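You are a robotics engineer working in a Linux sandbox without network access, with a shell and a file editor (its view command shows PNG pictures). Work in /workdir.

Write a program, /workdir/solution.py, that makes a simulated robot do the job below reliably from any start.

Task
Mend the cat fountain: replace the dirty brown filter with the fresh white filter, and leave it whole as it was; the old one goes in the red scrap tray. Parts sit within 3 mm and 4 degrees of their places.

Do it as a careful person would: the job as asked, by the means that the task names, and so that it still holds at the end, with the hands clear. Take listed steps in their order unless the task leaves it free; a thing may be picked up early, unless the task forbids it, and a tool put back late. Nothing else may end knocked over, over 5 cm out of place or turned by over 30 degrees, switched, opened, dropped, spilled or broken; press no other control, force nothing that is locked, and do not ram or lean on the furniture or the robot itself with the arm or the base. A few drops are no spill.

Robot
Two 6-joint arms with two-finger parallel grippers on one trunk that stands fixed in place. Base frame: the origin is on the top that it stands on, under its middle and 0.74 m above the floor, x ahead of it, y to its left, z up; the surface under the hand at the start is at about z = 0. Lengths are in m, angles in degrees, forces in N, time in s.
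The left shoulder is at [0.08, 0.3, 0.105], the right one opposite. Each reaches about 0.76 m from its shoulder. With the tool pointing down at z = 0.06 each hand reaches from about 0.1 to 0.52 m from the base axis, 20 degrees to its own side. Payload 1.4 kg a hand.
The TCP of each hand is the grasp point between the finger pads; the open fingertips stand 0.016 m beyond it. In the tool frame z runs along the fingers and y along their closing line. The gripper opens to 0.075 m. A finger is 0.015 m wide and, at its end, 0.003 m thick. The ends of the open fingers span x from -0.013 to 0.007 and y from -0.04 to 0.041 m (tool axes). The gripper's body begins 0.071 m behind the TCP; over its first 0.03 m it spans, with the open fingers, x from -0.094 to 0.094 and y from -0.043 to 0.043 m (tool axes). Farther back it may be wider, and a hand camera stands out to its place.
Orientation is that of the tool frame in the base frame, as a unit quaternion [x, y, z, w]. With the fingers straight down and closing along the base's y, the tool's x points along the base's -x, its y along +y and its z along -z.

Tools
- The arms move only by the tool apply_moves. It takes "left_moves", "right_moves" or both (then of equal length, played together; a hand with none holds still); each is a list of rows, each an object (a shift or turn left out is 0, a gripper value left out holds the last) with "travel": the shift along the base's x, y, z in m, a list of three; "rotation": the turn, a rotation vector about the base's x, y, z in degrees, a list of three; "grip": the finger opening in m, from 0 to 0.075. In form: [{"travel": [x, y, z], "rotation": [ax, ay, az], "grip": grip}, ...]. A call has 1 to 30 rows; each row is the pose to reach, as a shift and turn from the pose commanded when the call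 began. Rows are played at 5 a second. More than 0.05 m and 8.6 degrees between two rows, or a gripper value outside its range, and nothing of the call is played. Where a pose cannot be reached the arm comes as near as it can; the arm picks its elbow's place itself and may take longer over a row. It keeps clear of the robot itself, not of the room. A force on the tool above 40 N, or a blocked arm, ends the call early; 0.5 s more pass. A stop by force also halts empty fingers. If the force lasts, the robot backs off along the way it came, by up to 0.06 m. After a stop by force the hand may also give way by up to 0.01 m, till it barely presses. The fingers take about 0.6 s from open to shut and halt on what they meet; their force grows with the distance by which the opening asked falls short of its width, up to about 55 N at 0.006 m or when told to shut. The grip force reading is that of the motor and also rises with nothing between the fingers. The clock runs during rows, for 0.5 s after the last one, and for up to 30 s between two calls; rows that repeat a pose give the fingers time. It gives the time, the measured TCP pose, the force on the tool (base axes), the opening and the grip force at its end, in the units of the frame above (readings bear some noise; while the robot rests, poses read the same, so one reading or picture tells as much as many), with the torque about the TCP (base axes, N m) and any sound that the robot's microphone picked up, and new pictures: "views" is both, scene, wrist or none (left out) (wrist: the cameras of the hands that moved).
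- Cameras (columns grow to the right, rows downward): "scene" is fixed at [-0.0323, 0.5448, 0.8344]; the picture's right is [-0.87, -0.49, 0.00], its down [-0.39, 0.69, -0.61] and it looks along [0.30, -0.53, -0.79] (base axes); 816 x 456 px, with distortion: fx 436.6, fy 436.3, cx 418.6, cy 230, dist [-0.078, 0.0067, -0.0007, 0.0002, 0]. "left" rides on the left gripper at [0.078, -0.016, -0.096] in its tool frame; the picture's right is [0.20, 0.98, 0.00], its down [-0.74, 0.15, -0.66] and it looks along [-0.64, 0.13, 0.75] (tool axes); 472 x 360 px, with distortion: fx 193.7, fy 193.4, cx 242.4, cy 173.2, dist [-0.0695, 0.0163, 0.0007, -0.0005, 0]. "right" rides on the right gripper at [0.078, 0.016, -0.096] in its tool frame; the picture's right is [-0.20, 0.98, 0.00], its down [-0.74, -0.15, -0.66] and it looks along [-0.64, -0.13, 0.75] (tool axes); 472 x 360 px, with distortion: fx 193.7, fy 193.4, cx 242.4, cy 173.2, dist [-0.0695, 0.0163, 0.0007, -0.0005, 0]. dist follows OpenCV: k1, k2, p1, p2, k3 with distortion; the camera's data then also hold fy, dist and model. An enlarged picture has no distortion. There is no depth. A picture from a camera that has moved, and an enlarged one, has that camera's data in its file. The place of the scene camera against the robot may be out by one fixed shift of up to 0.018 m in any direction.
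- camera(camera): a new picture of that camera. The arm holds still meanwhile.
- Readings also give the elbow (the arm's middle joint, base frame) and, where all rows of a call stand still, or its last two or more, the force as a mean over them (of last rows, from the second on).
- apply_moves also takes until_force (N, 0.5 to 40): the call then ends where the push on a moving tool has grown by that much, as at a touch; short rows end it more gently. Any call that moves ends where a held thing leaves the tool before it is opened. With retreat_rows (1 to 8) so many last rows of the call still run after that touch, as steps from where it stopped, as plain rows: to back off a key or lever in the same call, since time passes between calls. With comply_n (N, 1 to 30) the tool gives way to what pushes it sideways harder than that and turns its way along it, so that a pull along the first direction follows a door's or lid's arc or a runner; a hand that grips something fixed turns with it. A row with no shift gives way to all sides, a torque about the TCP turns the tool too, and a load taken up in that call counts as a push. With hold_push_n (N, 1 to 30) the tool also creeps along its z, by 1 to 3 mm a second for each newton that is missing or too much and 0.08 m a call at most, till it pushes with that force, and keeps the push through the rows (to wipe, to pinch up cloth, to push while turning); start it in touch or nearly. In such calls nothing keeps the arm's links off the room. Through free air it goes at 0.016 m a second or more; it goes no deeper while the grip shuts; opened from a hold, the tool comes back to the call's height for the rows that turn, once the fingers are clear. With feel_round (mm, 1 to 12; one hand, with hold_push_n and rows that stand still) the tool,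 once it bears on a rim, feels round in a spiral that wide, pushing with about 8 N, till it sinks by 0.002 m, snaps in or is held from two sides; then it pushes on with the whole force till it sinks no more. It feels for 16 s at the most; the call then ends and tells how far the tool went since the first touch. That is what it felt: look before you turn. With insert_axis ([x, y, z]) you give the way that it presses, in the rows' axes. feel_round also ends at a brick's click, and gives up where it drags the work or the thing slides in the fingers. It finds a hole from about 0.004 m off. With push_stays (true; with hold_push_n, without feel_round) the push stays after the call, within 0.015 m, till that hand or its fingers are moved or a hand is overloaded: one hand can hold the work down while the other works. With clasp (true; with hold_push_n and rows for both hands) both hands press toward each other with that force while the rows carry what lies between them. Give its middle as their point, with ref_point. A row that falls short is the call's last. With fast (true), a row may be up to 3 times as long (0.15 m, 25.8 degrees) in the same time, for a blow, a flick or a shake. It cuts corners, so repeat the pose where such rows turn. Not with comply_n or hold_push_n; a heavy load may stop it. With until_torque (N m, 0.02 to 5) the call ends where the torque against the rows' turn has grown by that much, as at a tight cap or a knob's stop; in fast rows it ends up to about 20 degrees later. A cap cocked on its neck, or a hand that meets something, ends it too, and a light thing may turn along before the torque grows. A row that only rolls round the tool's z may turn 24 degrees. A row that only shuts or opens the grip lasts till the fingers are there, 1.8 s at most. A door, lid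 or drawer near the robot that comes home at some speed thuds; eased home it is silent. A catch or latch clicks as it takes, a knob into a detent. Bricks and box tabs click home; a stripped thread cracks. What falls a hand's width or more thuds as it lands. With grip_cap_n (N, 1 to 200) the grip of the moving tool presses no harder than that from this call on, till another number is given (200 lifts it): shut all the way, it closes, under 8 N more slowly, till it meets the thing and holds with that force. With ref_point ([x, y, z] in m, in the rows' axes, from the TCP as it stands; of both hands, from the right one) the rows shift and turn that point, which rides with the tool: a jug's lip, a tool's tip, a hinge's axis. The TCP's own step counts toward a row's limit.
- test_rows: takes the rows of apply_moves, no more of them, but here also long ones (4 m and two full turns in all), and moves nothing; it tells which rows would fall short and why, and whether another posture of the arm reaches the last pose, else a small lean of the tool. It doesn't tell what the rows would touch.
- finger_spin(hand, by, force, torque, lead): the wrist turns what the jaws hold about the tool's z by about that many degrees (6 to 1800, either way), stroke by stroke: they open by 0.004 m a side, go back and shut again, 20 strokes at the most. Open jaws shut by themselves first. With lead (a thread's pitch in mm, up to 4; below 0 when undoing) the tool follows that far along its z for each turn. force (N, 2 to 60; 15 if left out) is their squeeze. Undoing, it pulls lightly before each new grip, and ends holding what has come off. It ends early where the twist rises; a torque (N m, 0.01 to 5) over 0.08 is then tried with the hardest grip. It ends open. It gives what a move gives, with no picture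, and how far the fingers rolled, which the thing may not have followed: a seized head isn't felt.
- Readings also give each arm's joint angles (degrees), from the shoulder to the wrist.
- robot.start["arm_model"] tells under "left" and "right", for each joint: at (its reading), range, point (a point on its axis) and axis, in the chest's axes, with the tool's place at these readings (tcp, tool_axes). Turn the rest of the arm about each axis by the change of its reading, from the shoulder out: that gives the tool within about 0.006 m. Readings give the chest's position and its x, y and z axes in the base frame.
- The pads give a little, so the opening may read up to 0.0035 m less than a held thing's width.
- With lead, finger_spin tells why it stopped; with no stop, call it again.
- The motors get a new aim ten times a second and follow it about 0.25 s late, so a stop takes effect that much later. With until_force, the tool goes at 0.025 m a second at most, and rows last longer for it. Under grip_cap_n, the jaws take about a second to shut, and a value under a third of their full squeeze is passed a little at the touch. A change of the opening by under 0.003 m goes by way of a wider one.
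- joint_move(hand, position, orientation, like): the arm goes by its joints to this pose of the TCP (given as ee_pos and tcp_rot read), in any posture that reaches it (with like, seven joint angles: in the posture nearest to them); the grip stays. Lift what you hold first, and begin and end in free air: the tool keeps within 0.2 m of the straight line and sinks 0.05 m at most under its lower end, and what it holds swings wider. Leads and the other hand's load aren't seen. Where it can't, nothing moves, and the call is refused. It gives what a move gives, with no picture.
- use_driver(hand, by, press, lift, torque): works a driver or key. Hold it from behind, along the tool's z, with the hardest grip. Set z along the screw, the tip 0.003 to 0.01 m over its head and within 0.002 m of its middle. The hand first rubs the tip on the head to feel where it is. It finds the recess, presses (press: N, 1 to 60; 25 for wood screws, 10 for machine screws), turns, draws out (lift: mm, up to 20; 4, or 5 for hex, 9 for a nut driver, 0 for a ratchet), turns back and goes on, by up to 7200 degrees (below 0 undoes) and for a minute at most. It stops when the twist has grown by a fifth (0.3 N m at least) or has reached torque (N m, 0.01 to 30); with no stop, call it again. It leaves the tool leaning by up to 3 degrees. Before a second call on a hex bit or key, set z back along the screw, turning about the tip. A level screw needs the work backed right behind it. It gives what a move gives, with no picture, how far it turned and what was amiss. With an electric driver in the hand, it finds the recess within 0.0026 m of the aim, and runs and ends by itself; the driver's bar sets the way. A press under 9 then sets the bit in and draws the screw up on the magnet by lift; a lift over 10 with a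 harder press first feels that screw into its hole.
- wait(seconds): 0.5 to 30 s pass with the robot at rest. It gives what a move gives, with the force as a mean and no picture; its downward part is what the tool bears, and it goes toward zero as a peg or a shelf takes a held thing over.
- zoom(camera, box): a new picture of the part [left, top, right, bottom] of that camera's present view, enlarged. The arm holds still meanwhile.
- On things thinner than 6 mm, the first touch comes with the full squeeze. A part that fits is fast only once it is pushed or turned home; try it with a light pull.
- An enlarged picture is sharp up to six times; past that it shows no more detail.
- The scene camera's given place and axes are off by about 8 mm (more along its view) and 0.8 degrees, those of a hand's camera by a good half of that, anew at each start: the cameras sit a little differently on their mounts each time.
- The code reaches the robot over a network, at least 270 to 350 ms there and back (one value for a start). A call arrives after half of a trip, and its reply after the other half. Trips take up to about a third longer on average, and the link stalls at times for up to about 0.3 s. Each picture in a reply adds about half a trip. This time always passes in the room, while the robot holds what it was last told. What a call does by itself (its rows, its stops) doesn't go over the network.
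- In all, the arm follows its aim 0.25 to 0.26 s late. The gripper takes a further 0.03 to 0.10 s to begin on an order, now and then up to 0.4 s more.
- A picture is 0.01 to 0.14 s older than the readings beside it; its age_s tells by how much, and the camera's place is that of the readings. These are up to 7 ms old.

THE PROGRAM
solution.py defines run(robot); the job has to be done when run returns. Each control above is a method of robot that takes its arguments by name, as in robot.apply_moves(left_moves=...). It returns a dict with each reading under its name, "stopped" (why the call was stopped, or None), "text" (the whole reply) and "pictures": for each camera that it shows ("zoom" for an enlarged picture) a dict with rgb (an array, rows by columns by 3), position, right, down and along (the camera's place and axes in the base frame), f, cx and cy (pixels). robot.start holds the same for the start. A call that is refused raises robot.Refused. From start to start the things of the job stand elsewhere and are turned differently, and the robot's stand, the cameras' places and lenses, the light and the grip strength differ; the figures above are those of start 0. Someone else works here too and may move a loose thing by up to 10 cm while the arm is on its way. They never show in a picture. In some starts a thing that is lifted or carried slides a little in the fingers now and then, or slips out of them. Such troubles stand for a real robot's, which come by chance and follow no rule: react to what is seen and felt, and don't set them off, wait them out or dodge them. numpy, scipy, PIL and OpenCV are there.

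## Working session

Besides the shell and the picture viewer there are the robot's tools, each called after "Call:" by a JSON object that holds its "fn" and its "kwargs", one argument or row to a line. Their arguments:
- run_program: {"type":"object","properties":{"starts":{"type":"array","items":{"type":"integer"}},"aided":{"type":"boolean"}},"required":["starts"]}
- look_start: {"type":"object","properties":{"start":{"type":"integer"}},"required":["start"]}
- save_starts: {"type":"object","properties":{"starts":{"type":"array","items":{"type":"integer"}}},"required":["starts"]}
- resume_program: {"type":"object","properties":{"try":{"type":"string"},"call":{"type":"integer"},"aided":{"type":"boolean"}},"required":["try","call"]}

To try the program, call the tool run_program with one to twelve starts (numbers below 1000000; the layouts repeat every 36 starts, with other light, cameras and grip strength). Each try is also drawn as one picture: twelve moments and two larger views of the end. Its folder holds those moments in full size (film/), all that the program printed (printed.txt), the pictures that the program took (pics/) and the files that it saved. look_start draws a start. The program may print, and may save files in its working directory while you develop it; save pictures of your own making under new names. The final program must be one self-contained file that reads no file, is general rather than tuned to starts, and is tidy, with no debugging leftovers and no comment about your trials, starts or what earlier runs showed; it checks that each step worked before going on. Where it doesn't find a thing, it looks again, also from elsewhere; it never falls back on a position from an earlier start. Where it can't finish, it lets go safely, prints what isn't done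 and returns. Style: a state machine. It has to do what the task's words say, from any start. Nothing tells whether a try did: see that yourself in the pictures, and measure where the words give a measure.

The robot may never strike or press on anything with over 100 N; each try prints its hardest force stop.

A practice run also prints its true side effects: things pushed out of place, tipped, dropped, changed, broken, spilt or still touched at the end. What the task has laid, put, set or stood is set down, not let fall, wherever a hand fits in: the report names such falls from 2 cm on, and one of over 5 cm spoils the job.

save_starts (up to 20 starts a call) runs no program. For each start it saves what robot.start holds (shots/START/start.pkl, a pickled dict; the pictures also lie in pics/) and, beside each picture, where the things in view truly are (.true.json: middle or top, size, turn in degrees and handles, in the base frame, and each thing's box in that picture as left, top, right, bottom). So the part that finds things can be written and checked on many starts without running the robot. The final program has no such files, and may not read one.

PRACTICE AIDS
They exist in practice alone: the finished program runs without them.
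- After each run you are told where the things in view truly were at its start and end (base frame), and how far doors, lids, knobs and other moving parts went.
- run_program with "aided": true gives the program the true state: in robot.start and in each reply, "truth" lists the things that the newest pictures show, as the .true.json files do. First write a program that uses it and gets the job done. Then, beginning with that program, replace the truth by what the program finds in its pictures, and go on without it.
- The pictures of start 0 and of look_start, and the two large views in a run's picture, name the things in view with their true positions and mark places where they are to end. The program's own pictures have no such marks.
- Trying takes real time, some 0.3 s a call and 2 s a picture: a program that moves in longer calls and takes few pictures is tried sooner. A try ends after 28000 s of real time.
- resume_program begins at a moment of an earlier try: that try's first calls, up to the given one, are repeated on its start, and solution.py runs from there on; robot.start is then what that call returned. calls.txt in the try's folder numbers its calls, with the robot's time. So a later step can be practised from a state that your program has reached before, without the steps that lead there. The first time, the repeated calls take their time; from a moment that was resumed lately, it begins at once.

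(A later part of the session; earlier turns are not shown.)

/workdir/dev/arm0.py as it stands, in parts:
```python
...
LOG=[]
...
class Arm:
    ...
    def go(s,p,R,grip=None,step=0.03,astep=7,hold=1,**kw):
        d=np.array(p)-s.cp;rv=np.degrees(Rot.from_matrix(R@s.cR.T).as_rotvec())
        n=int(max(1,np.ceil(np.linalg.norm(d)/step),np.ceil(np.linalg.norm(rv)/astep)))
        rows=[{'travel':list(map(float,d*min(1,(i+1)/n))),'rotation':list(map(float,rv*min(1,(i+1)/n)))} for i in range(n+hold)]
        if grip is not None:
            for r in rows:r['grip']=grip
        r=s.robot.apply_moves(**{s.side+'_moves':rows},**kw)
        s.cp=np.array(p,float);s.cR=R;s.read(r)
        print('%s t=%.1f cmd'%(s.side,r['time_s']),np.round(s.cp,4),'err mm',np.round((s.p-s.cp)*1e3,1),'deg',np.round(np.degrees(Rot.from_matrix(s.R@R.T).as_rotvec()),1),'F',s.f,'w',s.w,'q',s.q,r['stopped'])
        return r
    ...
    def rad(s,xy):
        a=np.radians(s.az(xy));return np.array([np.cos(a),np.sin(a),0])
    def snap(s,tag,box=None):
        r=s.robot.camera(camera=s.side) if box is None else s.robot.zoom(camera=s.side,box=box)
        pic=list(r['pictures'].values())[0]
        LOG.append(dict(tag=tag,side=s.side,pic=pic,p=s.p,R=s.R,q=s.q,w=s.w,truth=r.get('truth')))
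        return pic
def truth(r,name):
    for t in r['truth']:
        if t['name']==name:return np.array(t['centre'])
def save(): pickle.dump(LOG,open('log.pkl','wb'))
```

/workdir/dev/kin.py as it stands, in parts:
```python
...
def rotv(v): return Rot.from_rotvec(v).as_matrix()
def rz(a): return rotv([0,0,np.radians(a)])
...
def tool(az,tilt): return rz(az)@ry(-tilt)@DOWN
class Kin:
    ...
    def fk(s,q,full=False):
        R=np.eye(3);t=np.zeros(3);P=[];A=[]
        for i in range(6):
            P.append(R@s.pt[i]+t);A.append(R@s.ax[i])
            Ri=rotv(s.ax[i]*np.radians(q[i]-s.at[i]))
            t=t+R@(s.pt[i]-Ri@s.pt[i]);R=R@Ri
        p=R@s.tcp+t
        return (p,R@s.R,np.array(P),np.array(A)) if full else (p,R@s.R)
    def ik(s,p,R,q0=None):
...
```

View /workdir/dev/a.jpg

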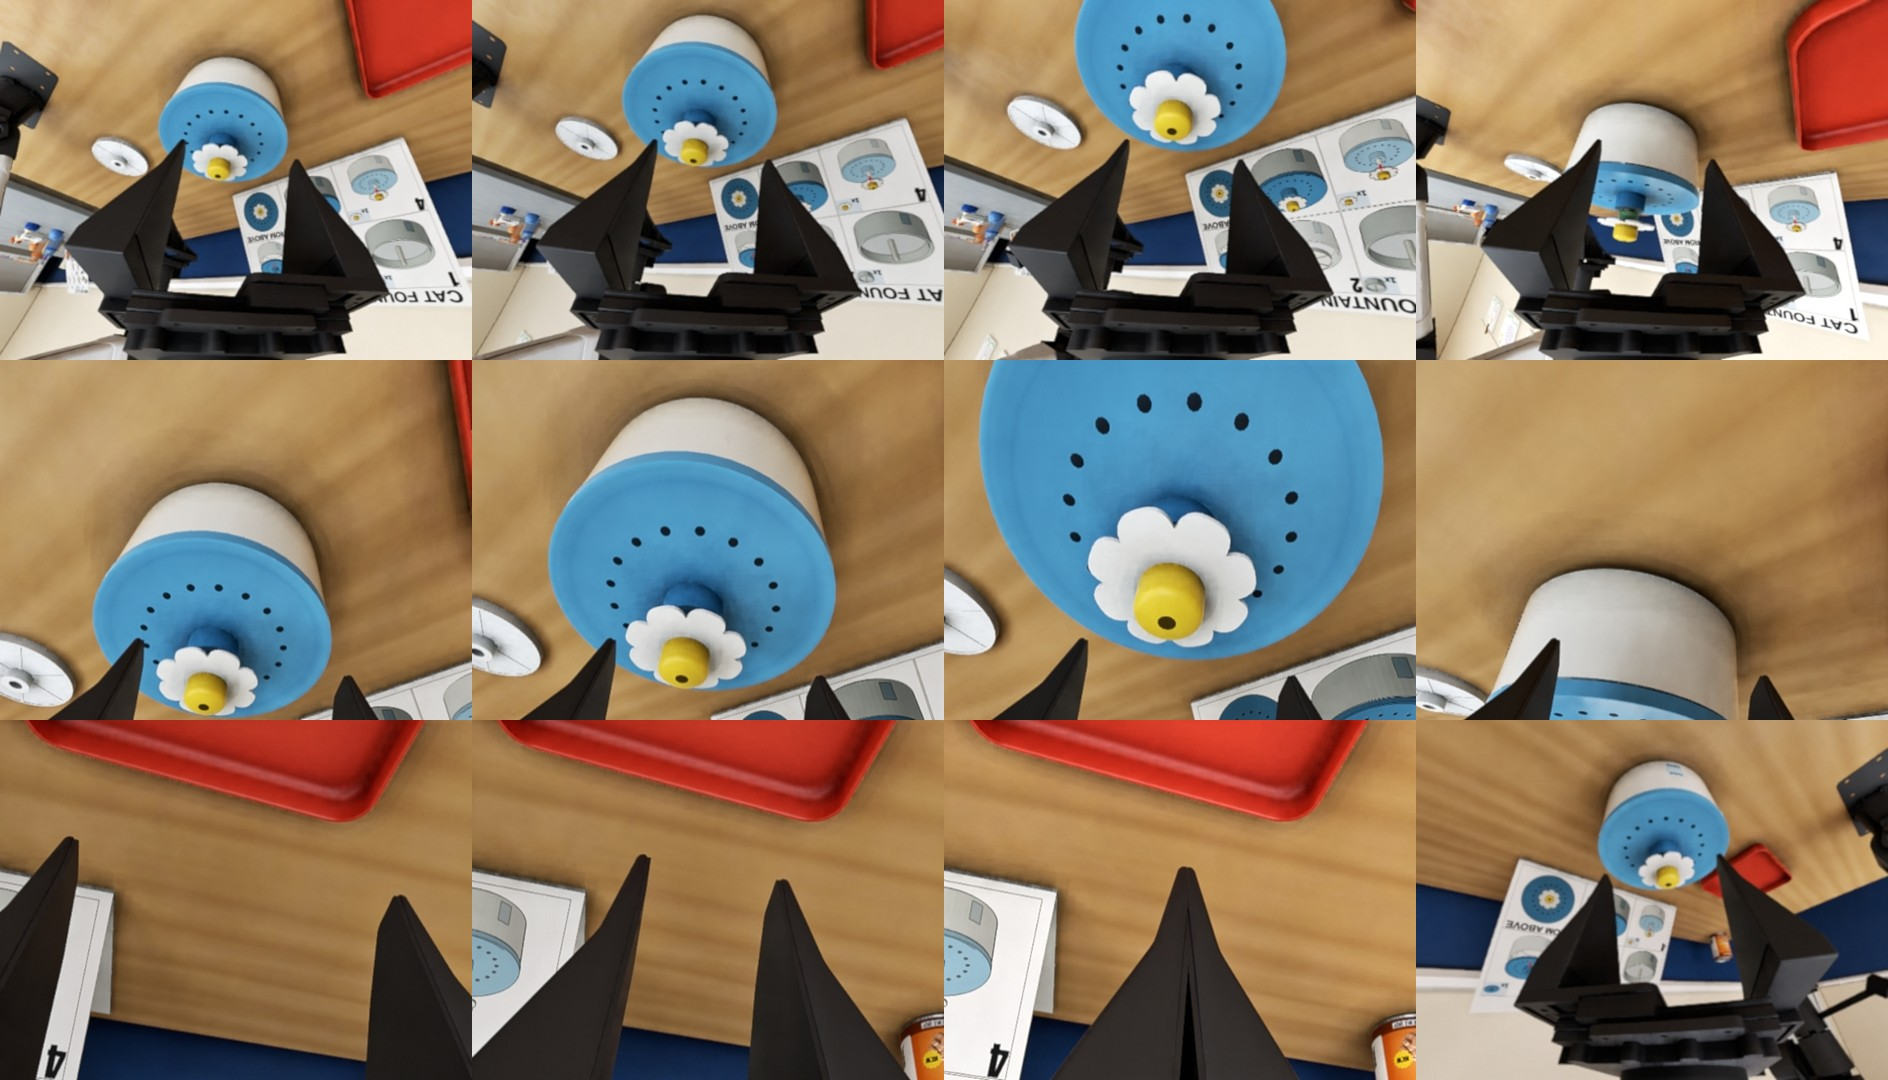

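```bash
cd /workdir; cat > dev/vis0.py <<'E'
import cv2,numpy as np
from scipy.optimize import least_squares
from scipy import ndimage as ndi
from kin import *
class Cam:
    def __init__(s,pic):
        s.rgb=pic['rgb'];s.p=np.array(pic['position'],float)
        s.R=Rot.from_matrix(np.array([pic['right'],pic['down'],pic['along']]).T).as_matrix()
        s.K=np.array([[pic['f'],0,pic['cx']],[0,pic.get('fy',pic['f']),pic['cy']],[0,0,1.]])
        s.dist=np.array(pic.get('dist',np.zeros(5)),float)
    def px(s,C):
        x=C[...,0]/C[...,2];y=C[...,1]/C[...,2];r2=x*x+y*y;k1,k2,p1,p2,k3=s.dist
        g=1+r2*(k1+r2*(k2+r2*k3))
        return np.stack([s.K[0,0]*(x*g+2*p1*x*y+p2*(r2+2*x*x))+s.K[0,2],s.K[1,1]*(y*g+p1*(r2+2*y*y)+2*p2*x*y)+s.K[1,2]],-1)
    def project(s,P): return s.px((P-s.p)@s.R)
    def rays(s,uv):
        n=cv2.undistortPoints(np.array(uv,float).reshape(-1,1,2),s.K,s.dist).reshape(-1,2)
        return np.c_[n,np.ones(len(n))]@s.R.T
    def onplane(s,uv,z):
        d=s.rays(uv);return s.p+d*((z-s.p[2])/d[:,2])[:,None]
def holes(cam):
    im=cam.rgb.astype(np.float32);b=im[...,2];r=im[...,0]
    blue=((b>1.35*r+10)&(b>90)).astype(np.uint8)
    n,lab,st,cen=cv2.connectedComponentsWithStats(1-blue,connectivity=4)
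    out=[]
    for i in range(1,n):
        x,y,w,h,a=st[i]
        if a<2 or a>900 or x<3 or y<3 or x+w>b.shape[1]-3 or y+h>b.shape[0]-3: continue
        sub=b[y-2:y+h+2,x-2:x+w+2];m=lab[y-2:y+h+2,x-2:x+w+2]==i
        bg=np.median(sub[~m])
        if sub[m].min()>0.6*bg: continue
        wt=np.clip(bg*0.9-sub,0,None)
        yy,xx=np.mgrid[y-2:y+h+2,x-2:x+w+2]
        out.append([(wt*xx).sum()/wt.sum(),(wt*yy).sum()/wt.sum(),a])
    return np.array(out)
def pnp(cam,uv,RH=0.054,ZH=0.085):
    P=cam.onplane(uv,ZH)[:,:2]
    best=None;rng=np.random.default_rng(0)
    for _ in range(200):
        s=P[rng.choice(len(P),3,replace=False)]
        try:c=np.linalg.solve(np.c_[2*s,np.ones(3)],(s**2).sum(1))
        except: continue
        r=np.sqrt(c[2]+c[0]**2+c[1]**2)
        if not 0.04<r<0.07: continue
        inl=np.abs(np.linalg.norm(P-c[:2],axis=1)-r)<0.004
        if best is None or inl.sum()>best[0].sum():best=(inl,c[:2])
    inl,c=best;P=P[inl];uv=uv[inl]
    a=np.arctan2(*(P-c).T[::-1]);o=np.argsort(a);a=a[o];uv=uv[o]
    gap=np.diff(np.r_[a,a[0]+2*np.pi]);s=(np.argmax(gap)+1)%len(a);a=np.roll(a,-s);uv=np.roll(uv,-s,0)
    k=np.r_[0,np.cumsum(np.round((np.diff(a)%(2*np.pi))/np.radians(20)))]
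    an=a[0]+k*np.radians(20);M=np.c_[RH*np.cos(an),RH*np.sin(an),0*an]
    f=lambda x:(cam.project(M@rotv(x[3:]).T+x[:3])-uv).ravel()
    s=least_squares(f,np.r_[c,ZH,0,0,0],loss='soft_l1',f_scale=0.3)
    R=rotv(s.x[3:])@rz(np.degrees(a[0]))
    return s.x[:3],R,np.sqrt(np.mean(s.fun**2)),len(uv),M@rz(np.degrees(a[0])),uv
E
cd dev; python3 - <<'E'
from vis0 import *
import pickle,json
L=pickle.load(open('../runs/005_start1/log.pkl','rb'))
j=json.load(open('../runs/004_start1/pics/002_zoom.json'));j['rgb']=cv2.imread('../runs/004_start1/pics/002_zoom.png')[:,:,::-1]
L.append(dict(tag='z',side='scene',pic=j,q=0))
for i,l in enumerate(L):
    if l['tag']=='f':continue
    c=Cam(l['pic']);h=holes(c)
    try:p,R,e,n,_,_=pnp(c,h[:,:2])
    except Exception as x: print(i,'fail',len(h));continue
    yaw=np.degrees(np.arctan2(R[1,0],R[0,0]))
    print(i,l['side'],l['tag'],np.round((p-[0.306,-0.006,0.085])*1e3,1),'axis',np.round(np.degrees(R[:2,2]),1),'yaw %.1f'%((yaw+64+10)%20-10),'rms %.2f'%e,n,l['q'])
E
```

```text
0 left v [ -5.4 -12.3  18.3] axis [-2.   1.8] yaw -2.9 rms 0.05 10 [50.9  3.8 77.9 83.  89.9  0.8]
1 left z [ -5.  -12.   18.6] axis [-2.3  1.8] yaw -2.6 rms 0.05 11 [50.9  3.8 77.9 83.  89.9  0.8]
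2 left v [ -4.6 -12.   16.8] axis [-2.3  1.8] yaw -2.7 rms 0.11 12 [50.9  6.1 79.4 74.4 89.9  0.4]
3 left z [ -4.3 -11.8  17.2] axis [-2.5  1.8] yaw -2.5 rms 0.03 12 [50.9  6.1 79.4 74.4 89.9  0.4]
4 left v [ -3.2 -11.7  14.6] axis [-2.6  2.1] yaw -2.6 rms 0.04 11 [50.8 19.5 66.3 73.9 89.9  0.2]
5 left z [ -3.2 -11.   14.3] axis [-2.5  1.9] yaw -2.5 rms 0.03 11 [50.8 19.5 66.3 73.9 89.9  0.2]
6 left v [ -7.3 -11.5  17. ] axis [-2.   1.7] yaw -2.8 rms 0.06 9 [51.   7.4 81.1 81.  89.7  0.4]
7 left z [ -6.6 -11.6  17.4] axis [-2.3  1.9] yaw -2.6 rms 0.04 9 [51.   7.4 81.1 81.  89.7  0.4]
8 left v [ -3.7 -12.4  20.8] axis [-2.7  1.7] yaw -2.5 rms 0.02 8 [51.3 -6.3 81.5 80.6 90.2  0.7]
9 left z [ -3.6 -11.9  21.3] axis [-2.6  1.7] yaw -2.4 rms 0.04 13 [51.3 -6.3 81.5 80.6 90.2  0.7]
10 fail 1
11 fail 2
15 right v [-3.2 -9.3  5.4] axis [0.5 1.4] yaw 1.1 rms 0.04 9 [49.9  1.3 80.7 82.5 89.6  0.6]
16 right z [-3.3 -9.   5.8] axis [0.2 1.3] yaw 1.1 rms 0.04 12 [49.9  1.3 80.7 82.5 89.6  0.6]
17 right v [-1.5 -9.   5.4] axis [0.1 1.5] yaw 0.9 rms 0.06 12 [50.   4.  81.6 74.2 89.7  0.7]
18 right z [-1.7 -8.8  5.8] axis [0.1 1.4] yaw 0.9 rms 0.05 12 [50.   4.  81.6 74.2 89.7  0.7]
19 right v [ 0.3 -8.7  7.2] axis [0.  1.4] yaw 0.7 rms 0.04 11 [50.1 17.2 69.3 74.  89.7  0.7]
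20 right z [ 0.4 -8.6  7.4] axis [-0.   1.3] yaw 0.7 rms 0.03 11 [50.1 17.2 69.3 74.  89.7  0.7]
21 right v [-3.1 -8.9  6.5] axis [0.2 1.2] yaw 1.2 rms 0.04 10 [49.9  5.4 83.2 80.8 89.8  0.3]
22 right z [-3.2 -8.7  6.9] axis [0.2 1.3] yaw 1.1 rms 0.04 12 [49.9  5.4 83.2 80.8 89.8  0.3]
23 right v [ -2.4 -10.7   4.3] axis [-0.1  1.3] yaw 0.7 rms 0.04 6 [49.6 -8.4 83.9 80.4 89.3  0.1]
24 right z [ -2.6 -10.3   4.6] axis [0.1 1.4] yaw 0.8 rms 0.04 12 [49.6 -8.4 83.9 80.4 89.3  0.1]
25 fail 1
26 right z [-3.8 -6.8  1.3] axis [-0.   1.5] yaw 0.5 rms 0.23 8 [ 50.  -24.3 126.5  48.9  89.5   0.4]
30 scene z [-6.9  7.5 10.4] axis [ 0.3 -0.5] yaw -0.7 rms 0.05 16 0
```

```bash
cd /workdir; cat > dev/e2.py <<'E'
import builtins
def run(robot):
    a=Arm(robot,'left');out=[]
    pr=builtins.print;builtins.print=lambda *x,**k:None
    a.go(np.r_[a.base+[0.25,0],0.2],tool(0,15))
    p0=np.array([0.2,-0.0,0.19]);R0=tool(-60,20)
    p0=np.array([0.06+0.36,0.3,0.17]);R0=tool(0,20)
    a.go(p0,R0)
    q0,_=a.kin.ik(p0,R0)
    seq=list(np.arange(0,1.61,0.2))+list(np.arange(1.4,-1.61,-0.2))+[-1.6,-1.6,0,0.5,1.0,1.1,1.2,1.3,3,3,1.5,1.0,0.9,0.8,-2,-2.1,-2.2,2]
    for d in seq:
        p,R=a.kin.fk(q0+d)
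        r=a.go(p,R,hold=1)
        q,_=a.kin.ik(a.p,a.R,q0)
        pr('%.1f %5.2f'%(r['time_s'],d),' '.join('%6.2f'%x for x in q-q0),'  lag',' '.join('%6.2f'%x for x in q0+d-q),a.f)
    builtins.print=pr
E
cat dev/kin.py dev/arm0.py dev/e2.py > solution.py
```

```text
(no output)
```

Call:
{"fn": "run_program", "kwargs": {
  "starts": [1,3]
}}

```text
start 1: the program ran to its end; ended at 61 s after 45 calls; force stops 0; side effects: none; picture: runs/006_start1/film.png
truly, at the start (base frame, m): fountain basin middle [0.306, -0.006, 0.063], turned -64.0 degrees; fresh white filter middle [0.26, -0.307, 0.013], turned 177.0 degrees; blue fountain dish middle [0.306, -0.006, 0.095], turned -64.0 degrees; daisy spout middle [0.306, -0.006, 0.13], turned -64.0 degrees; scrap tray top [0.326, 0.287, 0.004], turned -93.0 degrees; red scrap tray middle [0.326, 0.287, 0.013], turned -93.0 degrees; leaflet middle [0.634, 0.024, 0.133], turned -90.0 degrees; can of pet food middle [0.65, 0.58, 0.055], turned -82.0 degrees
truly, at the end (base frame, m): fountain basin middle [0.306, -0.006, 0.063], turned -64.0 degrees; fresh white filter middle [0.26, -0.307, 0.013], turned 177.0 degrees; blue fountain dish middle [0.306, -0.006, 0.095], turned -64.0 degrees; daisy spout middle [0.306, -0.006, 0.13], turned -64.0 degrees; scrap tray top [0.326, 0.287, 0.004], turned -93.0 degrees; red scrap tray middle [0.326, 0.287, 0.013], turned -93.0 degrees; leaflet middle [0.634, 0.024, 0.133], turned -90.0 degrees; can of pet food middle [0.65, 0.58, 0.055], turned -82.0 degrees
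22  -0.58  -0.56 [-0.1 -0.5 -0.1]
33.9 -1.20  -0.64   0.34  -0.77  -0.08  -0.45  -0.56   lag  -0.56  -1.54  -0.43  -1.12  -0.75  -0.64 [-0.1  0.2 -0.9]
35.1 -1.40  -1.04  -0.32  -0.68  -0.55  -0.83  -0.89   lag  -0.36  -1.08  -0.72  -0.85  -0.57  -0.51 [ 0.1 -1.1 -1.7]
36.3 -1.60  -1.07  -0.24  -1.01  -0.41  -0.87  -1.02   lag  -0.53  -1.36  -0.59  -1.19  -0.73  -0.58 [-0.1  0.4 -1.1]
37.7 -1.60  -1.09  -0.26  -1.08  -0.44  -0.88  -1.04   lag  -0.51  -1.34  -0.52  -1.16  -0.72  -0.56 [ 0.3 -0.4 -1.1]
39.1 -1.60  -1.14  -0.26  -1.15  -0.37  -0.89  -1.09   lag  -0.46  -1.34  -0.45  -1.23  -0.71  -0.51 [-0.3 -1.  -1.6]
40.5  0.00  -0.57  -0.23  -0.32  -0.42  -0.72  -0.78   lag   0.57   0.23   0.32   0.42   0.72   0.78 [0.  0.5 0.2]
41.8  0.50   0.02  -0.21  -0.24  -0.06  -0.15  -0.19   lag   0.48   0.71   0.74   0.56   0.65   0.69 [0.  0.  0.1]
43.0  1.00   0.41   0.33   0.28   0.50   0.23   0.26   lag   0.59   0.67   0.72   0.50   0.77   0.74 [ 0.3  0.1 -0.2]
44.3  1.10   0.44   0.48   0.35   0.64   0.24   0.29   lag   0.66   0.62   0.75   0.46   0.86   0.81 [1.  0.3 1. ]
45.5  1.20   0.82   0.27   0.72   0.38   0.60   0.72   lag   0.38   0.93   0.48   0.82   0.60   0.48 [0.2 0.2 0.7]
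46.9  1.30   0.85   0.67   0.58   0.93   0.60   0.76   lag   0.45   0.63   0.72   0.37   0.70   0.54 [-0.5  0.8  0.8]
48.2  3.00   2.81   2.48   2.03   2.60   2.30   2.21   lag   0.19   0.52   0.97   0.40   0.70   0.79 [-0.2  0.4  0.4]
49.6  3.00   2.84   2.47   2.08   2.56   2.42   2.22   lag   0.16   0.53   0.92   0.44   0.58   0.78 [-0.4  0.5  0.8]
50.9  1.50   1.97   2.42   1.90   2.20   2.21   2.06   lag  -0.47  -0.92  -0.40  -0.70  -0.71  -0.56 [ 1.1 -1.  -0.5]
52.2  1.00   1.67   2.27   1.41   1.89   2.04   1.64   lag  -0.67  -1.27  -0.41  -0.89  -1.04  -0.64 [-0.9  0.  -0.5]
53.5  0.90   1.45   2.35   1.26   1.95   1.74   1.34   lag  -0.55  -1.45  -0.36  -1.05  -0.84  -0.44 [ 0.   0.5 -0.5]
54.8  0.80   1.29   2.09   1.12   1.76   1.74   1.41   lag  -0.49  -1.29  -0.32  -0.96  -0.94  -0.61 [-0.3  0.2 -0.3]
56.3 -2.00  -1.53  -1.09  -1.37  -1.06  -1.03  -1.19   lag  -0.47  -0.91  -0.63  -0.94  -0.97  -0.81 [ 0.1  0.  -1. ]
57.5 -2.10  -1.54  -1.05  -2.02  -1.14  -1.10  -1.42   lag  -0.56  -1.05  -0.08  -0.96  -1.00  -0.68 [ 0.2 -0.1  0.2]
58.9 -2.20  -1.57  -0.98  -2.17  -1.20  -1.12  -1.44   lag  -0.63  -1.22  -0.03  -1.00  -1.08  -0.76 [ 1.  -0.4  0.1]
60.3  2.00   1.62   1.38   1.50   1.52   1.18   1.11   lag   0.38   0.62   0.50   0.48   0.82   0.89 [-0.6  0.3 -0.3]

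start 3: the program ran to its end; ended at 58 s after 45 calls; force stops 0; side effects: none; picture: runs/006_start3/film.png
truly, at the start (base frame, m): fountain basin middle [0.298, 0.027, 0.063], turned -97.0 degrees; fresh white filter middle [0.294, -0.253, 0.013], turned -120.0 degrees; blue fountain dish middle [0.298, 0.027, 0.095], turned -97.0 degrees; daisy spout middle [0.298, 0.027, 0.13], turned -97.0 degrees; scrap tray top [0.365, 0.263, 0.004], turned -95.0 degrees; red scrap tray middle [0.365, 0.263, 0.013], turned -95.0 degrees; leaflet middle [0.604, -0.009, 0.133], turned -95.0 degrees; can of pet food middle [0.65, 0.58, 0.055], turned -82.0 degrees
truly, at the end (base frame, m): fountain basin middle [0.298, 0.027, 0.063], turned -97.0 degrees; fresh white filter middle [0.294, -0.253, 0.013], turned -120.0 degrees; blue fountain dish middle [0.298, 0.027, 0.095], turned -97.0 degrees; daisy spout middle [0.298, 0.027, 0.13], turned -97.0 degrees; scrap tray top [0.365, 0.263, 0.004], turned -95.0 degrees; red scrap tray middle [0.365, 0.263, 0.013], turned -95.0 degrees; leaflet middle [0.604, -0.009, 0.133], turned -95.0 degrees; can of pet food middle [0.65, 0.58, 0.055], turned -82.0 degrees
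.54  -0.47 [ 0.2  0.8 -0.8]
32.8 -1.20  -0.82   0.27  -0.71  -0.29  -0.40  -0.74   lag  -0.38  -1.47  -0.49  -0.91  -0.80  -0.46 [ 0.3 -0.5 -0.9]
34.0 -1.40  -0.95  -0.18  -0.57  -0.67  -0.57  -0.84   lag  -0.45  -1.22  -0.83  -0.73  -0.83  -0.56 [ 0.3  0.4 -0.3]
35.3 -1.60  -1.14  -0.50  -0.60  -1.04  -0.75  -0.88   lag  -0.46  -1.10  -1.00  -0.56  -0.85  -0.72 [ 0.  -0.8 -1.7]
36.6 -1.60  -1.19  -0.50  -0.67  -1.08  -0.77  -0.92   lag  -0.41  -1.10  -0.93  -0.52  -0.83  -0.68 [ 0.1 -0.7 -0.9]
37.8 -1.60  -1.21  -0.47  -0.73  -1.05  -0.77  -0.94   lag  -0.39  -1.13  -0.87  -0.55  -0.83  -0.66 [-0.8  0.1  0.1]
39.1  0.00  -0.22  -0.45  -0.63  -0.36  -0.59  -0.45   lag   0.22   0.45   0.63   0.36   0.59   0.45 [ 1.  -0.5  0.1]
40.3  0.50   0.14  -0.48  -0.06  -0.30  -0.14  -0.30   lag   0.36   0.98   0.56   0.80   0.64   0.80 [ 0.  -0.1  0.4]
41.6  1.00   0.70  -0.13   0.74   0.05   0.27   0.18   lag   0.30   1.13   0.26   0.95   0.73   0.82 [ 0.5 -0.5  1.1]
42.9  1.10   0.73   0.14   1.00   0.45   0.36   0.79   lag   0.37   0.96   0.10   0.65   0.74   0.31 [-1.1  0.6 -0.6]
44.1  1.20   0.77   0.22   0.90   0.57   0.37   0.82   lag   0.43   0.98   0.30   0.63   0.83   0.38 [-0.1  0.3  0.9]
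45.4  1.30   0.98   0.35   0.93   0.67   0.51   0.79   lag   0.32   0.95   0.37   0.63   0.79   0.51 [ 0.2 -0.9  0.9]
46.6  3.00   2.63   2.25   2.24   2.49   2.20   2.50   lag   0.37   0.75   0.76   0.51   0.80   0.50 [ 0.3 -0.1  0.7]
47.9  3.00   2.62   2.31   2.18   2.61   2.21   2.60   lag   0.38   0.69   0.82   0.39   0.79   0.40 [1.  0.7 1. ]
49.1  1.50   1.78   2.32   2.06   2.24   2.09   2.23   lag  -0.28  -0.82  -0.56  -0.74  -0.59  -0.73 [ 0.2 -0.4 -1.2]
50.4  1.00   1.37   2.22   1.76   1.70   1.77   1.72   lag  -0.37  -1.22  -0.76  -0.70  -0.77  -0.72 [ 0.2  0.3 -1.1]
51.6  0.90   1.18   2.22   1.70   1.64   1.49   1.46   lag  -0.28  -1.32  -0.80  -0.74  -0.59  -0.56 [ 0.4  0.  -1. ]
52.9  0.80   1.14   1.94   1.33   1.25   1.50   1.40   lag  -0.34  -1.14  -0.53  -0.45  -0.70  -0.60 [ 0.9  0.  -0.4]
54.4 -2.00  -1.66  -0.89  -1.30  -1.44  -1.23  -1.40   lag  -0.34  -1.11  -0.70  -0.56  -0.77  -0.60 [ 0.2 -0.1 -1.5]
55.6 -2.10  -1.67  -0.87  -1.34  -1.52  -1.46  -1.37   lag  -0.43  -1.23  -0.76  -0.58  -0.64  -0.73 [-0.7 -0.5 -0.4]
56.9 -2.20  -1.75  -0.91  -1.41  -1.55  -1.40  -1.57   lag  -0.45  -1.29  -0.79  -0.65  -0.80  -0.63 [-0.4 -0.2 -0.8]
58.3  2.00   1.46   1.32   1.83   1.13   1.03   0.98   lag   0.54   0.68   0.17   0.87   0.97   1.02 [0.  0.1 0.7]
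```

```bash
cd /workdir; head -24 runs/006_start3/printed.txt | cut -c1-95; python3 -c "import matplotlib" 
```

```text
5.1  0.00   0.35   0.05   0.32   0.86  -0.40   0.76   lag  -0.35  -0.05  -0.32  -0.86   0.40  -
6.3  0.20   0.42  -0.08   0.47   0.49  -0.37   0.83   lag  -0.22   0.28  -0.27  -0.29   0.57  -
7.6  0.40   0.42  -0.11   0.50   0.49  -0.37   0.83   lag  -0.02   0.51  -0.10  -0.09   0.77  -
8.8  0.60   0.64   0.00   0.40   0.60   0.02   0.87   lag  -0.04   0.60   0.20  -0.00   0.58  -
10.1  0.80   0.67  -0.03   0.48   0.55   0.14   0.88   lag   0.13   0.83   0.32   0.25   0.66  
11.3  1.00   0.67   0.42   0.52   0.54   0.25   0.86   lag   0.33   0.58   0.48   0.46   0.75  
12.6  1.20   0.81   0.46   0.72   0.63   0.39   0.87   lag   0.39   0.74   0.48   0.57   0.81  
14.0  1.40   0.96   0.40   1.08   0.58   0.65   0.98   lag   0.44   1.00   0.32   0.82   0.75  
15.2  1.60   1.41   0.47   1.34   0.83   1.00   1.37   lag   0.19   1.13   0.26   0.77   0.60  
16.5  1.40   1.37   0.71   1.40   0.99   0.98   1.34   lag   0.03   0.69  -0.00   0.41   0.42  
17.7  1.20   1.32   0.71   1.41   0.99   0.97   1.30   lag  -0.12   0.49  -0.21   0.21   0.23  
19.0  1.00   1.13   0.71   1.36   1.03   0.93   1.23   lag  -0.13   0.29  -0.36  -0.03   0.07  
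20.3  0.80   1.12   0.74   1.28   1.09   0.93   1.21   lag  -0.32   0.06  -0.48  -0.29  -0.13  
21.5  0.60   0.88   0.67   1.41   0.92   0.87   1.10   lag  -0.28  -0.07  -0.81  -0.32  -0.27  
22.8  0.40   0.68   0.66   1.31   0.90   0.82   0.90   lag  -0.28  -0.26  -0.91  -0.50  -0.42  
24.0  0.20   0.39   0.68   1.04   0.34   0.70   0.40   lag  -0.19  -0.48  -0.84  -0.14  -0.50  
25.3  0.00   0.10   0.67   0.99   0.40   0.39   0.15   lag  -0.10  -0.67  -0.99  -0.40  -0.39  
26.5 -0.20   0.11   0.70   0.25   0.40   0.41   0.27   lag  -0.31  -0.90  -0.45  -0.60  -0.61  
27.8 -0.40  -0.04   0.79   0.07   0.38   0.23   0.04   lag  -0.36  -1.19  -0.47  -0.78  -0.63  
29.0 -0.60  -0.41   0.68   0.18   0.15  -0.23  -0.25   lag  -0.19  -1.28  -0.78  -0.75  -0.37  
30.3 -0.80  -0.56   0.67  -0.19   0.06  -0.28  -0.39   lag  -0.24  -1.47  -0.61  -0.86  -0.52  
31.6 -1.00  -0.73   0.42  -0.20  -0.25  -0.46  -0.53   lag  -0.27  -1.42  -0.80  -0.75  -0.54  
32.8 -1.20  -0.82   0.27  -0.71  -0.29  -0.40  -0.74   lag  -0.38  -1.47  -0.49  -0.91  -0.80  
34.0 -1.40  -0.95  -0.18  -0.57  -0.67  -0.57  -0.84   lag  -0.45  -1.22  -0.83  -0.73  -0.83  Traceback (most recent call last):
  File "<string>", line 1, in <module>
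    import matplotlib
ModuleNotFoundError: No module named 'matplotlib'
```

```bash
cd /workdir; sed -i "s/^        print('%s t=/        if VERB: print('%s t=/; s/^LOG=\[\]/LOG=[];VERB=False/" dev/arm0.py; cat > dev/e3.py <<'E'
def run(robot):
    F=truth(robot.start,'fountain basin');F[2]=0
    arms={s:Arm(robot,s) for s in ('left','right')}
    def look(a,P,half=0.075):
        Rc=a.R@np.array([[0.2*(1 if a.side=='left' else -1),0.98,0],[-0.74,0.15*(1 if a.side=='left' else -1),-0.66],[-0.64,0.13*(1 if a.side=='left' else -1),0.75]]).T
        c=a.p+a.R@np.array([0.078,-0.016*(1 if a.side=='left' else -1),-0.096])
        v=Rc.T@(P-c);u=np.array([242,173])+194*v[:2]/v[2];h=194*half/v[2]+12
        box=[max(0,u[0]-h),max(0,u[1]-0.76*h),min(472,u[0]+h),min(360,u[1]+0.76*h)]
        a.snap('z',[int(x) for x in box]);LOG[-1]['F']=F;LOG[-1]['cp']=a.cp;LOG[-1]['cR']=a.cR
    for a in arms.values():
        a.go(np.r_[a.base+[0.22,0],0.2],tool(0,15))
        a.snap('f',[160,100,320,222])
    for side,a in arms.items():
        home=np.r_[a.base+[0.22,0],0.2]
        az=a.az(F);u=a.rad(F);v=np.array([-u[1],u[0],0])
        for back,lat,z,t,spin in ((0.10,0,0.22,18,0),(0.0,0,0.19,22,0),(0.0,0.03,0.19,22,0),(0,0,0.19,22,0),(0,-0.03,0.19,22,0),(0,0,0.19,22,0),(0.0,0,0.22,25,0),(0,0,0.19,22,0),(0.04,0,0.19,15,0),(0,0,0.19,22,0),(0.05,0.1,0.2,20,0),(0.05,-0.1,0.2,20,0),(0.15,0,0.27,38,0),(0.12,0,0.2,15,0),(0.05,0,0.2,20,25),(0.05,0,0.2,20,-25)):
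            p=F-u*back+v*lat+[0,0,z]
            a.go(p,tool(a.az(p),t)@rz(spin),hold=2)
            look(a,F+[0,0,0.085])
        a.go(home,tool(0,15))
    L,R=arms['left'],arms['right']
    R.go([0.26,-0.08,0.22],tool(0,20),grip=0.03)
    L.go([0.2,0.12,0.25],tool(-90,50))
    L.snap('side');look(L,R.p,0.05);LOG[-1]['tag']='side';LOG[-1]['other']=(R.p,R.R)
    LOG.append(dict(tag='model',m=robot.start['arm_model'],chest=robot.start['chest position']))
    save()
E
cat dev/kin.py dev/arm0.py dev/e3.py > solution.py
```

```text
(no output)
```

Call:
{"fn": "run_program", "kwargs": {
  "starts": [1,3,11],
  "aided": true
}}

```text
start 1: the program ran to its end; ended at 102 s after 74 calls; force stops 0; side effects: none; picture: runs/007_start1/film.png
truly, at the start (base frame, m): fountain basin middle [0.306, -0.006, 0.063], turned -64.0 degrees; fresh white filter middle [0.26, -0.307, 0.013], turned 177.0 degrees; blue fountain dish middle [0.306, -0.006, 0.095], turned -64.0 degrees; daisy spout middle [0.306, -0.006, 0.13], turned -64.0 degrees; scrap tray top [0.326, 0.287, 0.004], turned -93.0 degrees; red scrap tray middle [0.326, 0.287, 0.013], turned -93.0 degrees; leaflet middle [0.634, 0.024, 0.133], turned -90.0 degrees; can of pet food middle [0.65, 0.58, 0.055], turned -82.0 degrees
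truly, at the end (base frame, m): fountain basin middle [0.306, -0.006, 0.063], turned -64.0 degrees; fresh white filter middle [0.26, -0.307, 0.013], turned 177.0 degrees; blue fountain dish middle [0.306, -0.006, 0.095], turned -64.0 degrees; daisy spout middle [0.306, -0.006, 0.13], turned -64.0 degrees; red scrap tray middle [0.326, 0.287, 0.013], turned -93.0 degrees; leaflet middle [0.634, 0.024, 0.133], turned -90.0 degrees

start 3: the program ran to its end; ended at 99 s after 74 calls; force stops 0; side effects: none; picture: runs/007_start3/film.png
truly, at the start (base frame, m): fountain basin middle [0.298, 0.027, 0.063], turned -97.0 degrees; fresh white filter middle [0.294, -0.253, 0.013], turned -120.0 degrees; blue fountain dish middle [0.298, 0.027, 0.095], turned -97.0 degrees; daisy spout middle [0.298, 0.027, 0.13], turned -97.0 degrees; scrap tray top [0.365, 0.263, 0.004], turned -95.0 degrees; red scrap tray middle [0.365, 0.263, 0.013], turned -95.0 degrees; leaflet middle [0.604, -0.009, 0.133], turned -95.0 degrees; can of pet food middle [0.65, 0.58, 0.055], turned -82.0 degrees
truly, at the end (base frame, m): fountain basin middle [0.298, 0.027, 0.063], turned -97.0 degrees; fresh white filter middle [0.294, -0.253, 0.013], turned -120.0 degrees; blue fountain dish middle [0.298, 0.027, 0.095], turned -97.0 degrees; daisy spout middle [0.298, 0.027, 0.13], turned -97.0 degrees; scrap tray top [0.365, 0.263, 0.004], turned -95.0 degrees; red scrap tray middle [0.365, 0.263, 0.013], turned -95.0 degrees; leaflet middle [0.604, -0.009, 0.133], turned -95.0 degrees

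start 11: the program ran to its end; ended at 97 s after 74 calls; force stops 0; side effects: none; picture: runs/007_start11/film.png
truly, at the start (base frame, m): fountain basin middle [0.267, -0.004, 0.063], turned -71.0 degrees; fresh white filter middle [0.37, -0.262, 0.013], turned 113.0 degrees; blue fountain dish middle [0.267, -0.004, 0.095], turned -71.0 degrees; daisy spout middle [0.267, -0.004, 0.13], turned -71.0 degrees; scrap tray top [0.34, 0.283, 0.004], turned -90.0 degrees; red scrap tray middle [0.34, 0.283, 0.013], turned -90.0 degrees; leaflet middle [0.607, -0.102, 0.133], turned -84.0 degrees; can of pet food middle [0.65, 0.58, 0.055], turned -82.0 degrees
truly, at the end (base frame, m): fountain basin middle [0.267, -0.004, 0.063], turned -71.0 degrees; fresh white filter middle [0.37, -0.262, 0.013], turned 113.0 degrees; blue fountain dish middle [0.267, -0.004, 0.095], turned -71.0 degrees; daisy spout middle [0.267, -0.004, 0.13], turned -71.0 degrees; scrap tray top [0.34, 0.283, 0.004], turned -90.0 degrees; red scrap tray middle [0.34, 0.283, 0.013], turned -90.0 degrees; leaflet middle [0.607, -0.102, 0.133], turned -84.0 degrees
```

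```bash
cd /workdir/dev; cat > cal.py <<'E'
from vis0 import *
import pickle,sys
np.set_printoptions(suppress=True,linewidth=170)
D=[]
for run in ('007_start1','007_start3','007_start11'):
    L=pickle.load(open(f'../runs/{run}/log.pkl','rb'))
    M=L[-1]
    for side in ('left','right'):
        k=Kin(M['m'][side],np.array(M['chest']));obs=[]
        for l in L:
            if l['tag']!='z' or l['side']!=side: continue
            c=Cam(l['pic']);h=holes(c)
            try:p,R,e,n,MM,uv=pnp(c,h[:,:2])
            except Exception as x: print('fail');continue
            if e>0.15 or n<7: print('bad',e,n);continue
            q,_=k.ik(l['p'],l['R']);qc,_=k.ik(l['cp'],l['cR'])
            obs.append(dict(c=c,p=p,R=R,q=q,lag=qc-q,F=l['F'],tp=l['p'],tR=l['R']))
        D.append((run,side,k,obs))
pickle.dump(D,open('cal.pkl','wb'))
for run,side,k,obs in D[:4]:
    print(run,side)
    for o in obs:
        R=o['R'];print(np.round((o['p']-o['F']-[0,0,0.085])*1e3,1),np.round(np.degrees(R[:2,2]),2),'%.2f'%((np.degrees(np.arctan2(R[1,0],R[0,0]))+10)%20-10),np.round(o['lag'],1),np.round((o['c'].p-o['tp'])@o['tR']*1e3,1))
E
python3 cal.py | head -36; python3 - <<'E'
import pickle,cv2,numpy as np
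L=pickle.load(open('../runs/007_start1/log.pkl','rb'))
cv2.imwrite('a.jpg',np.hstack([cv2.resize(l['pic']['rgb'][:,:,::-1],(472,360)) for l in L if l['tag']=='side']),[1,90])
E
```

```text
bad 0.02433619590157621 6
bad 0.02615672777019057 6
bad 0.015669024101433053 6
007_start1 left
[ -4.7 -12.1  19.2] [-2.47  1.8 ] -6.53 [ 0.1  0.4 -0.4  0.3 -0.  -0.6] [ 78.5 -16.5 -95.9]
[ -3.1 -10.9  14.4] [-2.6   1.88] -6.44 [ 0.5  0.1 -0.1 -1.1  0.1 -0.2] [ 78.6 -16.5 -95.8]
[-1.1 -8.5 13.6] [-2.72  1.69] -6.17 [-0.1  0.5 -0.1 -0.7 -0.  -0.2] [ 78.6 -16.4 -95.9]
[ -2.7 -10.9  14.6] [-2.6   1.85] -6.35 [-0.1  0.1  0.4 -0.8  0.  -0.2] [ 78.5 -16.8 -96. ]
[ -3.7 -12.8  15.2] [-2.4   2.08] -6.41 [ 0.2  0.1  0.5 -0.9  0.1 -0.3] [ 78.7 -16.8 -95.8]
[-1.7 -9.9 14.7] [-2.55  1.9 ] -6.15 [-0.1 -0.1  0.6 -0.8 -0.  -0.2] [ 78.9 -16.5 -96.1]
[ -0.7 -10.3  15.4] [-2.56  1.93] -6.07 [-0.1 -0.5 -0.4  0.6 -0.  -0.2] [ 78.7 -16.6 -96. ]
[ -2.1 -10.3  14.6] [-2.57  1.91] -6.18 [-0.1  0.1  0.3 -0.8  0.  -0.3] [ 78.5 -16.7 -95.9]
[ -3.5 -10.1  15.7] [-2.42  1.89] -6.28 [-0.1 -1.1  0.7  0.8  0.1 -0.3] [ 78.7 -16.8 -95.9]
[ -1.9 -10.1  14.7] [-2.57  1.86] -6.21 [-0.1  0.4  0.  -1.1  0.  -0.3] [ 78.6 -16.5 -95.9]
[-1.  -3.7 12.5] [-3.02  1.02] -6.15 [-0.2 -1.2  0.7  0.5  0.1 -0. ] [ 78.9 -16.6 -96. ]
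[ -6.8 -17.1  18.2] [-1.91  2.59] -6.48 [ 0.2  0.9 -0.8  0.4  0.  -0.4] [ 78.6 -16.7 -96.1]
[-1.6 -9.2 25. ] [-2.74  1.58] -5.73 [-0.3 -0.1  0.9 -0.3 -0.8 -0.2] [ 78.6 -16.5 -96.2]
[ -6.1 -11.4  19.5] [-2.44  1.79] -6.53 [ 0.2 -0.  -0.5  0.3  0.4  0.3] [ 78.5 -16.5 -96. ]
[ -3.9 -10.9  17.2] [-2.43  1.82] -6.51 [ 0.4  0.4 -0.6 -1.   0.7 -1. ] [ 78.4 -16.6 -95.9]
[ -2.3 -10.8  17. ] [-2.67  1.87] -6.07 [-0.4 -0.2  0.6 -0.9 -0.8  0.9] [ 78.8 -16.2 -95.7]
007_start1 right
[-3.5 -8.8  5.9] [0.17 1.33] -2.97 [ 0.3  0.5 -0.9 -0.4  0.2 -0.5] [ 78.1  15.7 -96.6]
[-0.3 -8.2  7.1] [0.07 1.29] -3.26 [ 0.   0.8 -0.9 -0.7  0.2 -0.3] [ 77.9  16.1 -97.3]
[-0.1 -7.2  8.1] [-0.08  1.24] -3.11 [ 0.3  0.7 -0.8 -0.4  0.2 -0.4] [ 77.8  15.6 -97.2]
[ 0.7 -9.   7. ] [0.05 1.28] -3.43 [-0.2  0.3 -0.4 -0.5  0.2 -0.4] [ 78.   15.9 -96.9]
[ 0.1 -9.3  6.6] [0.15 1.34] -3.43 [-0.2  0.4 -0.4 -0.6  0.  -0.3] [ 77.9  15.7 -96.9]
[-0.8 -7.8  7.2] [0.03 1.29] -3.14 [ 0.2  0.3 -0.1 -0.6  0.1 -0.3] [ 77.9  15.7 -96.8]
[-0.8 -8.   7.2] [-0.02  1.28] -3.15 [ 0.2  0.3  0.5 -0.7  0.1 -0.3] [ 77.9  15.8 -96.8]
[-2.2 -8.   7.6] [0.17 1.21] -2.93 [ 0.3 -0.4 -0.4  1.   0.1 -0.1] [ 78.1  15.7 -97.4]
[-0.9 -7.6  7.1] [0.04 1.23] -3.11 [ 0.1  0.9 -1.1 -0.8  0.1 -0.3] [ 77.9  15.7 -96.9]
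[ 1.7 -7.2 10.1] [-0.32  0.96] -3.17 [ 0.2 -1.1  0.6  0.5  0.4  0.2] [ 77.9  15.7 -97. ]
[-3.7 -9.7  4.1] [0.67 1.44] -3.30 [ 0.   0.8 -1.1  0.4 -0.  -0.3] [ 77.7  16.  -96.9]
[ -0.9 -12.2   1.8] [-0.08  1.59] -3.74 [ 0.6 -0.2  1.1  0.4  1.   1. ] [ 77.7  15.9 -96.7]
[-2.8 -9.5  5.6] [0.27 1.31] -3.27 [-0.2  0.5 -1.2  0.6 -0.1  0.6] [ 77.9  15.7 -97.1]
[-1.9 -6.7  6.4] [0.32 1.26] -3.45 [-0.3  0.7 -1.1 -0.6 -0.5  0.8] [ 77.6  16.1 -96.8]
[  0.1 -10.2   6.5] [-0.09  1.33] -3.06 [ 0.3  0.3  0.  -0.4  0.5 -0.6] [ 78.1  15.4 -96.9]
```

View /workdir/dev/a.jpg

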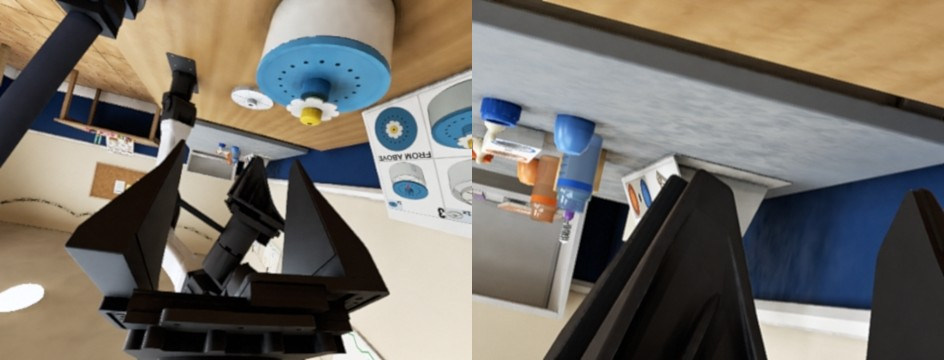

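```bash
cd /workdir/dev; cat > cal2.py <<'E'
from vis0 import *
import pickle,sys
np.set_printoptions(suppress=True,linewidth=170,precision=2)
D=pickle.load(open('cal.pkl','rb'))
def seen(k,o,x,bl):
    dq=x[:6]+bl*np.clip(o['lag']/0.3,-1,1)*x[13:19]
    p0,R0=k.fk(o['q']);p1,R1=k.fk(o['q']+dq)
    C=R1@R0.T; c=o['c']
    cp=p1+C@(c.p-p0)+R1@x[6:9]*1e-3
    Rm=R1@rotv(np.radians(x[9:12]))@R1.T
    return cp+Rm@C@(o['p']-c.p),Rm@C@o['R']
for bl in (0,1):
  for run,side,k,obs in D:
    def f(x):
        r=[]
        for o in obs:
            p,R=seen(k,o,x,bl)
            y=np.degrees(np.arctan2(R[1,0],R[0,0]))
            r+=list((p-o['F']-[0,0,0.085])*1e3)+list(np.degrees(R[:2,2])*8)+[((y-x[12]+10)%20-10)*8]
        return np.r_[r,x[:6]/3,x[6:9]/5,x[9:12]/0.5,x[13:]/0.3]
    y0=np.degrees(np.arctan2(obs[0]['R'][1,0],obs[0]['R'][0,0]))
    s=least_squares(f,np.r_[np.zeros(12),y0,np.zeros(6)])
    r=s.fun[:6*len(obs)].reshape(-1,6)
    print(run[4:],side[0],'dq',s.x[:6],'m',s.x[6:9],s.x[9:12],'bl',s.x[13:] if bl else '','rms',r.std(0)/[1,1,1,8,8,8])
E
python3 cal2.py
```

```text
start1 l dq [-1.69  0.45  3.08 -0.77 -0.74  1.55] m [-4.48  0.43 -1.8 ] [-0.37  0.27 -0.03] bl  rms [1.44 1.27 0.93 0.06 0.08 0.15]
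start1 r dq [ 0.63 -0.22  3.11 -3.69 -0.27  1.16] m [-0.72 -1.98 -3.89] [-0.1  -0.27  0.07] bl  rms [0.73 0.84 0.67 0.07 0.11 0.16]
start3 l dq [ 0.89 -0.03  2.19 -1.99  1.9  -0.55] m [ 5.59 -5.89 -8.14] [0.23 0.07 0.13] bl  rms [0.97 1.03 0.78 0.07 0.12 0.15]
start3 r dq [ 1.69  0.07  2.13 -3.13  1.62 -2.6 ] m [ 5.09  2.43 -7.07] [ 0.12 -0.51 -0.11] bl  rms [0.57 0.89 0.68 0.07 0.12 0.11]
start11 l dq [ 2.13 -0.25  3.2  -4.55  3.18  2.95] m [-1.11  0.34 -3.72] [ 0.47 -0.18 -0.09] bl  rms [0.91 0.77 0.62 0.04 0.12 0.15]
start11 r dq [ 1.24 -0.16  3.08 -3.74  1.82 -1.65] m [-2.64  0.44 -0.17] [-0.01 -0.39 -0.07] bl  rms [0.87 0.9  0.58 0.07 0.11 0.13]
start1 l dq [-1.66  0.18  3.39 -0.68 -0.69  1.61] m [-6.02  0.5  -1.11] [-0.35  0.13 -0.03] bl [-0.32 -0.01 -0.   -0.02 -0.1   0.04] rms [0.97 0.94 0.84 0.04 0.07 0.07]
start1 r dq [ 0.68 -0.27  3.   -3.45 -0.29  1.11] m [-1.14 -2.12 -2.58] [-0.06 -0.31  0.07] bl [-0.15 -0.08  0.03 -0.08 -0.06 -0.06] rms [0.78 0.63 0.64 0.04 0.1  0.1 ]
start3 l dq [ 0.92 -0.15  2.34 -1.81  1.85 -0.55] m [ 4.53 -5.35 -7.59] [ 0.17 -0.17  0.12] bl [-0.19  0.02 -0.03  0.    0.03 -0.07] rms [0.8  0.85 0.78 0.08 0.11 0.1 ]
start3 r dq [ 1.65 -0.05  1.85 -2.85  1.61 -2.68] m [ 4.92  2.7  -4.91] [ 0.08 -0.37 -0.12] bl [-0.03 -0.15 -0.05 -0.1  -0.07 -0.09] rms [0.54 0.86 0.54 0.04 0.09 0.07]
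start11 l dq [ 2.21 -0.4   3.38 -4.4   3.14  3.  ] m [-2.33  0.58 -3.1 ] [ 0.41 -0.37 -0.09] bl [-0.17 -0.01 -0.04 -0.02 -0.01 -0.02] rms [0.86 0.54 0.59 0.04 0.11 0.1 ]
start11 r dq [ 1.29 -0.18  3.02 -3.6   1.73 -1.65] m [-2.94  0.36  0.65] [ 0.12 -0.41 -0.07] bl [-0.16 -0.08  0.02 -0.06 -0.05 -0.04] rms [0.88 0.7  0.42 0.04 0.09 0.07]
```

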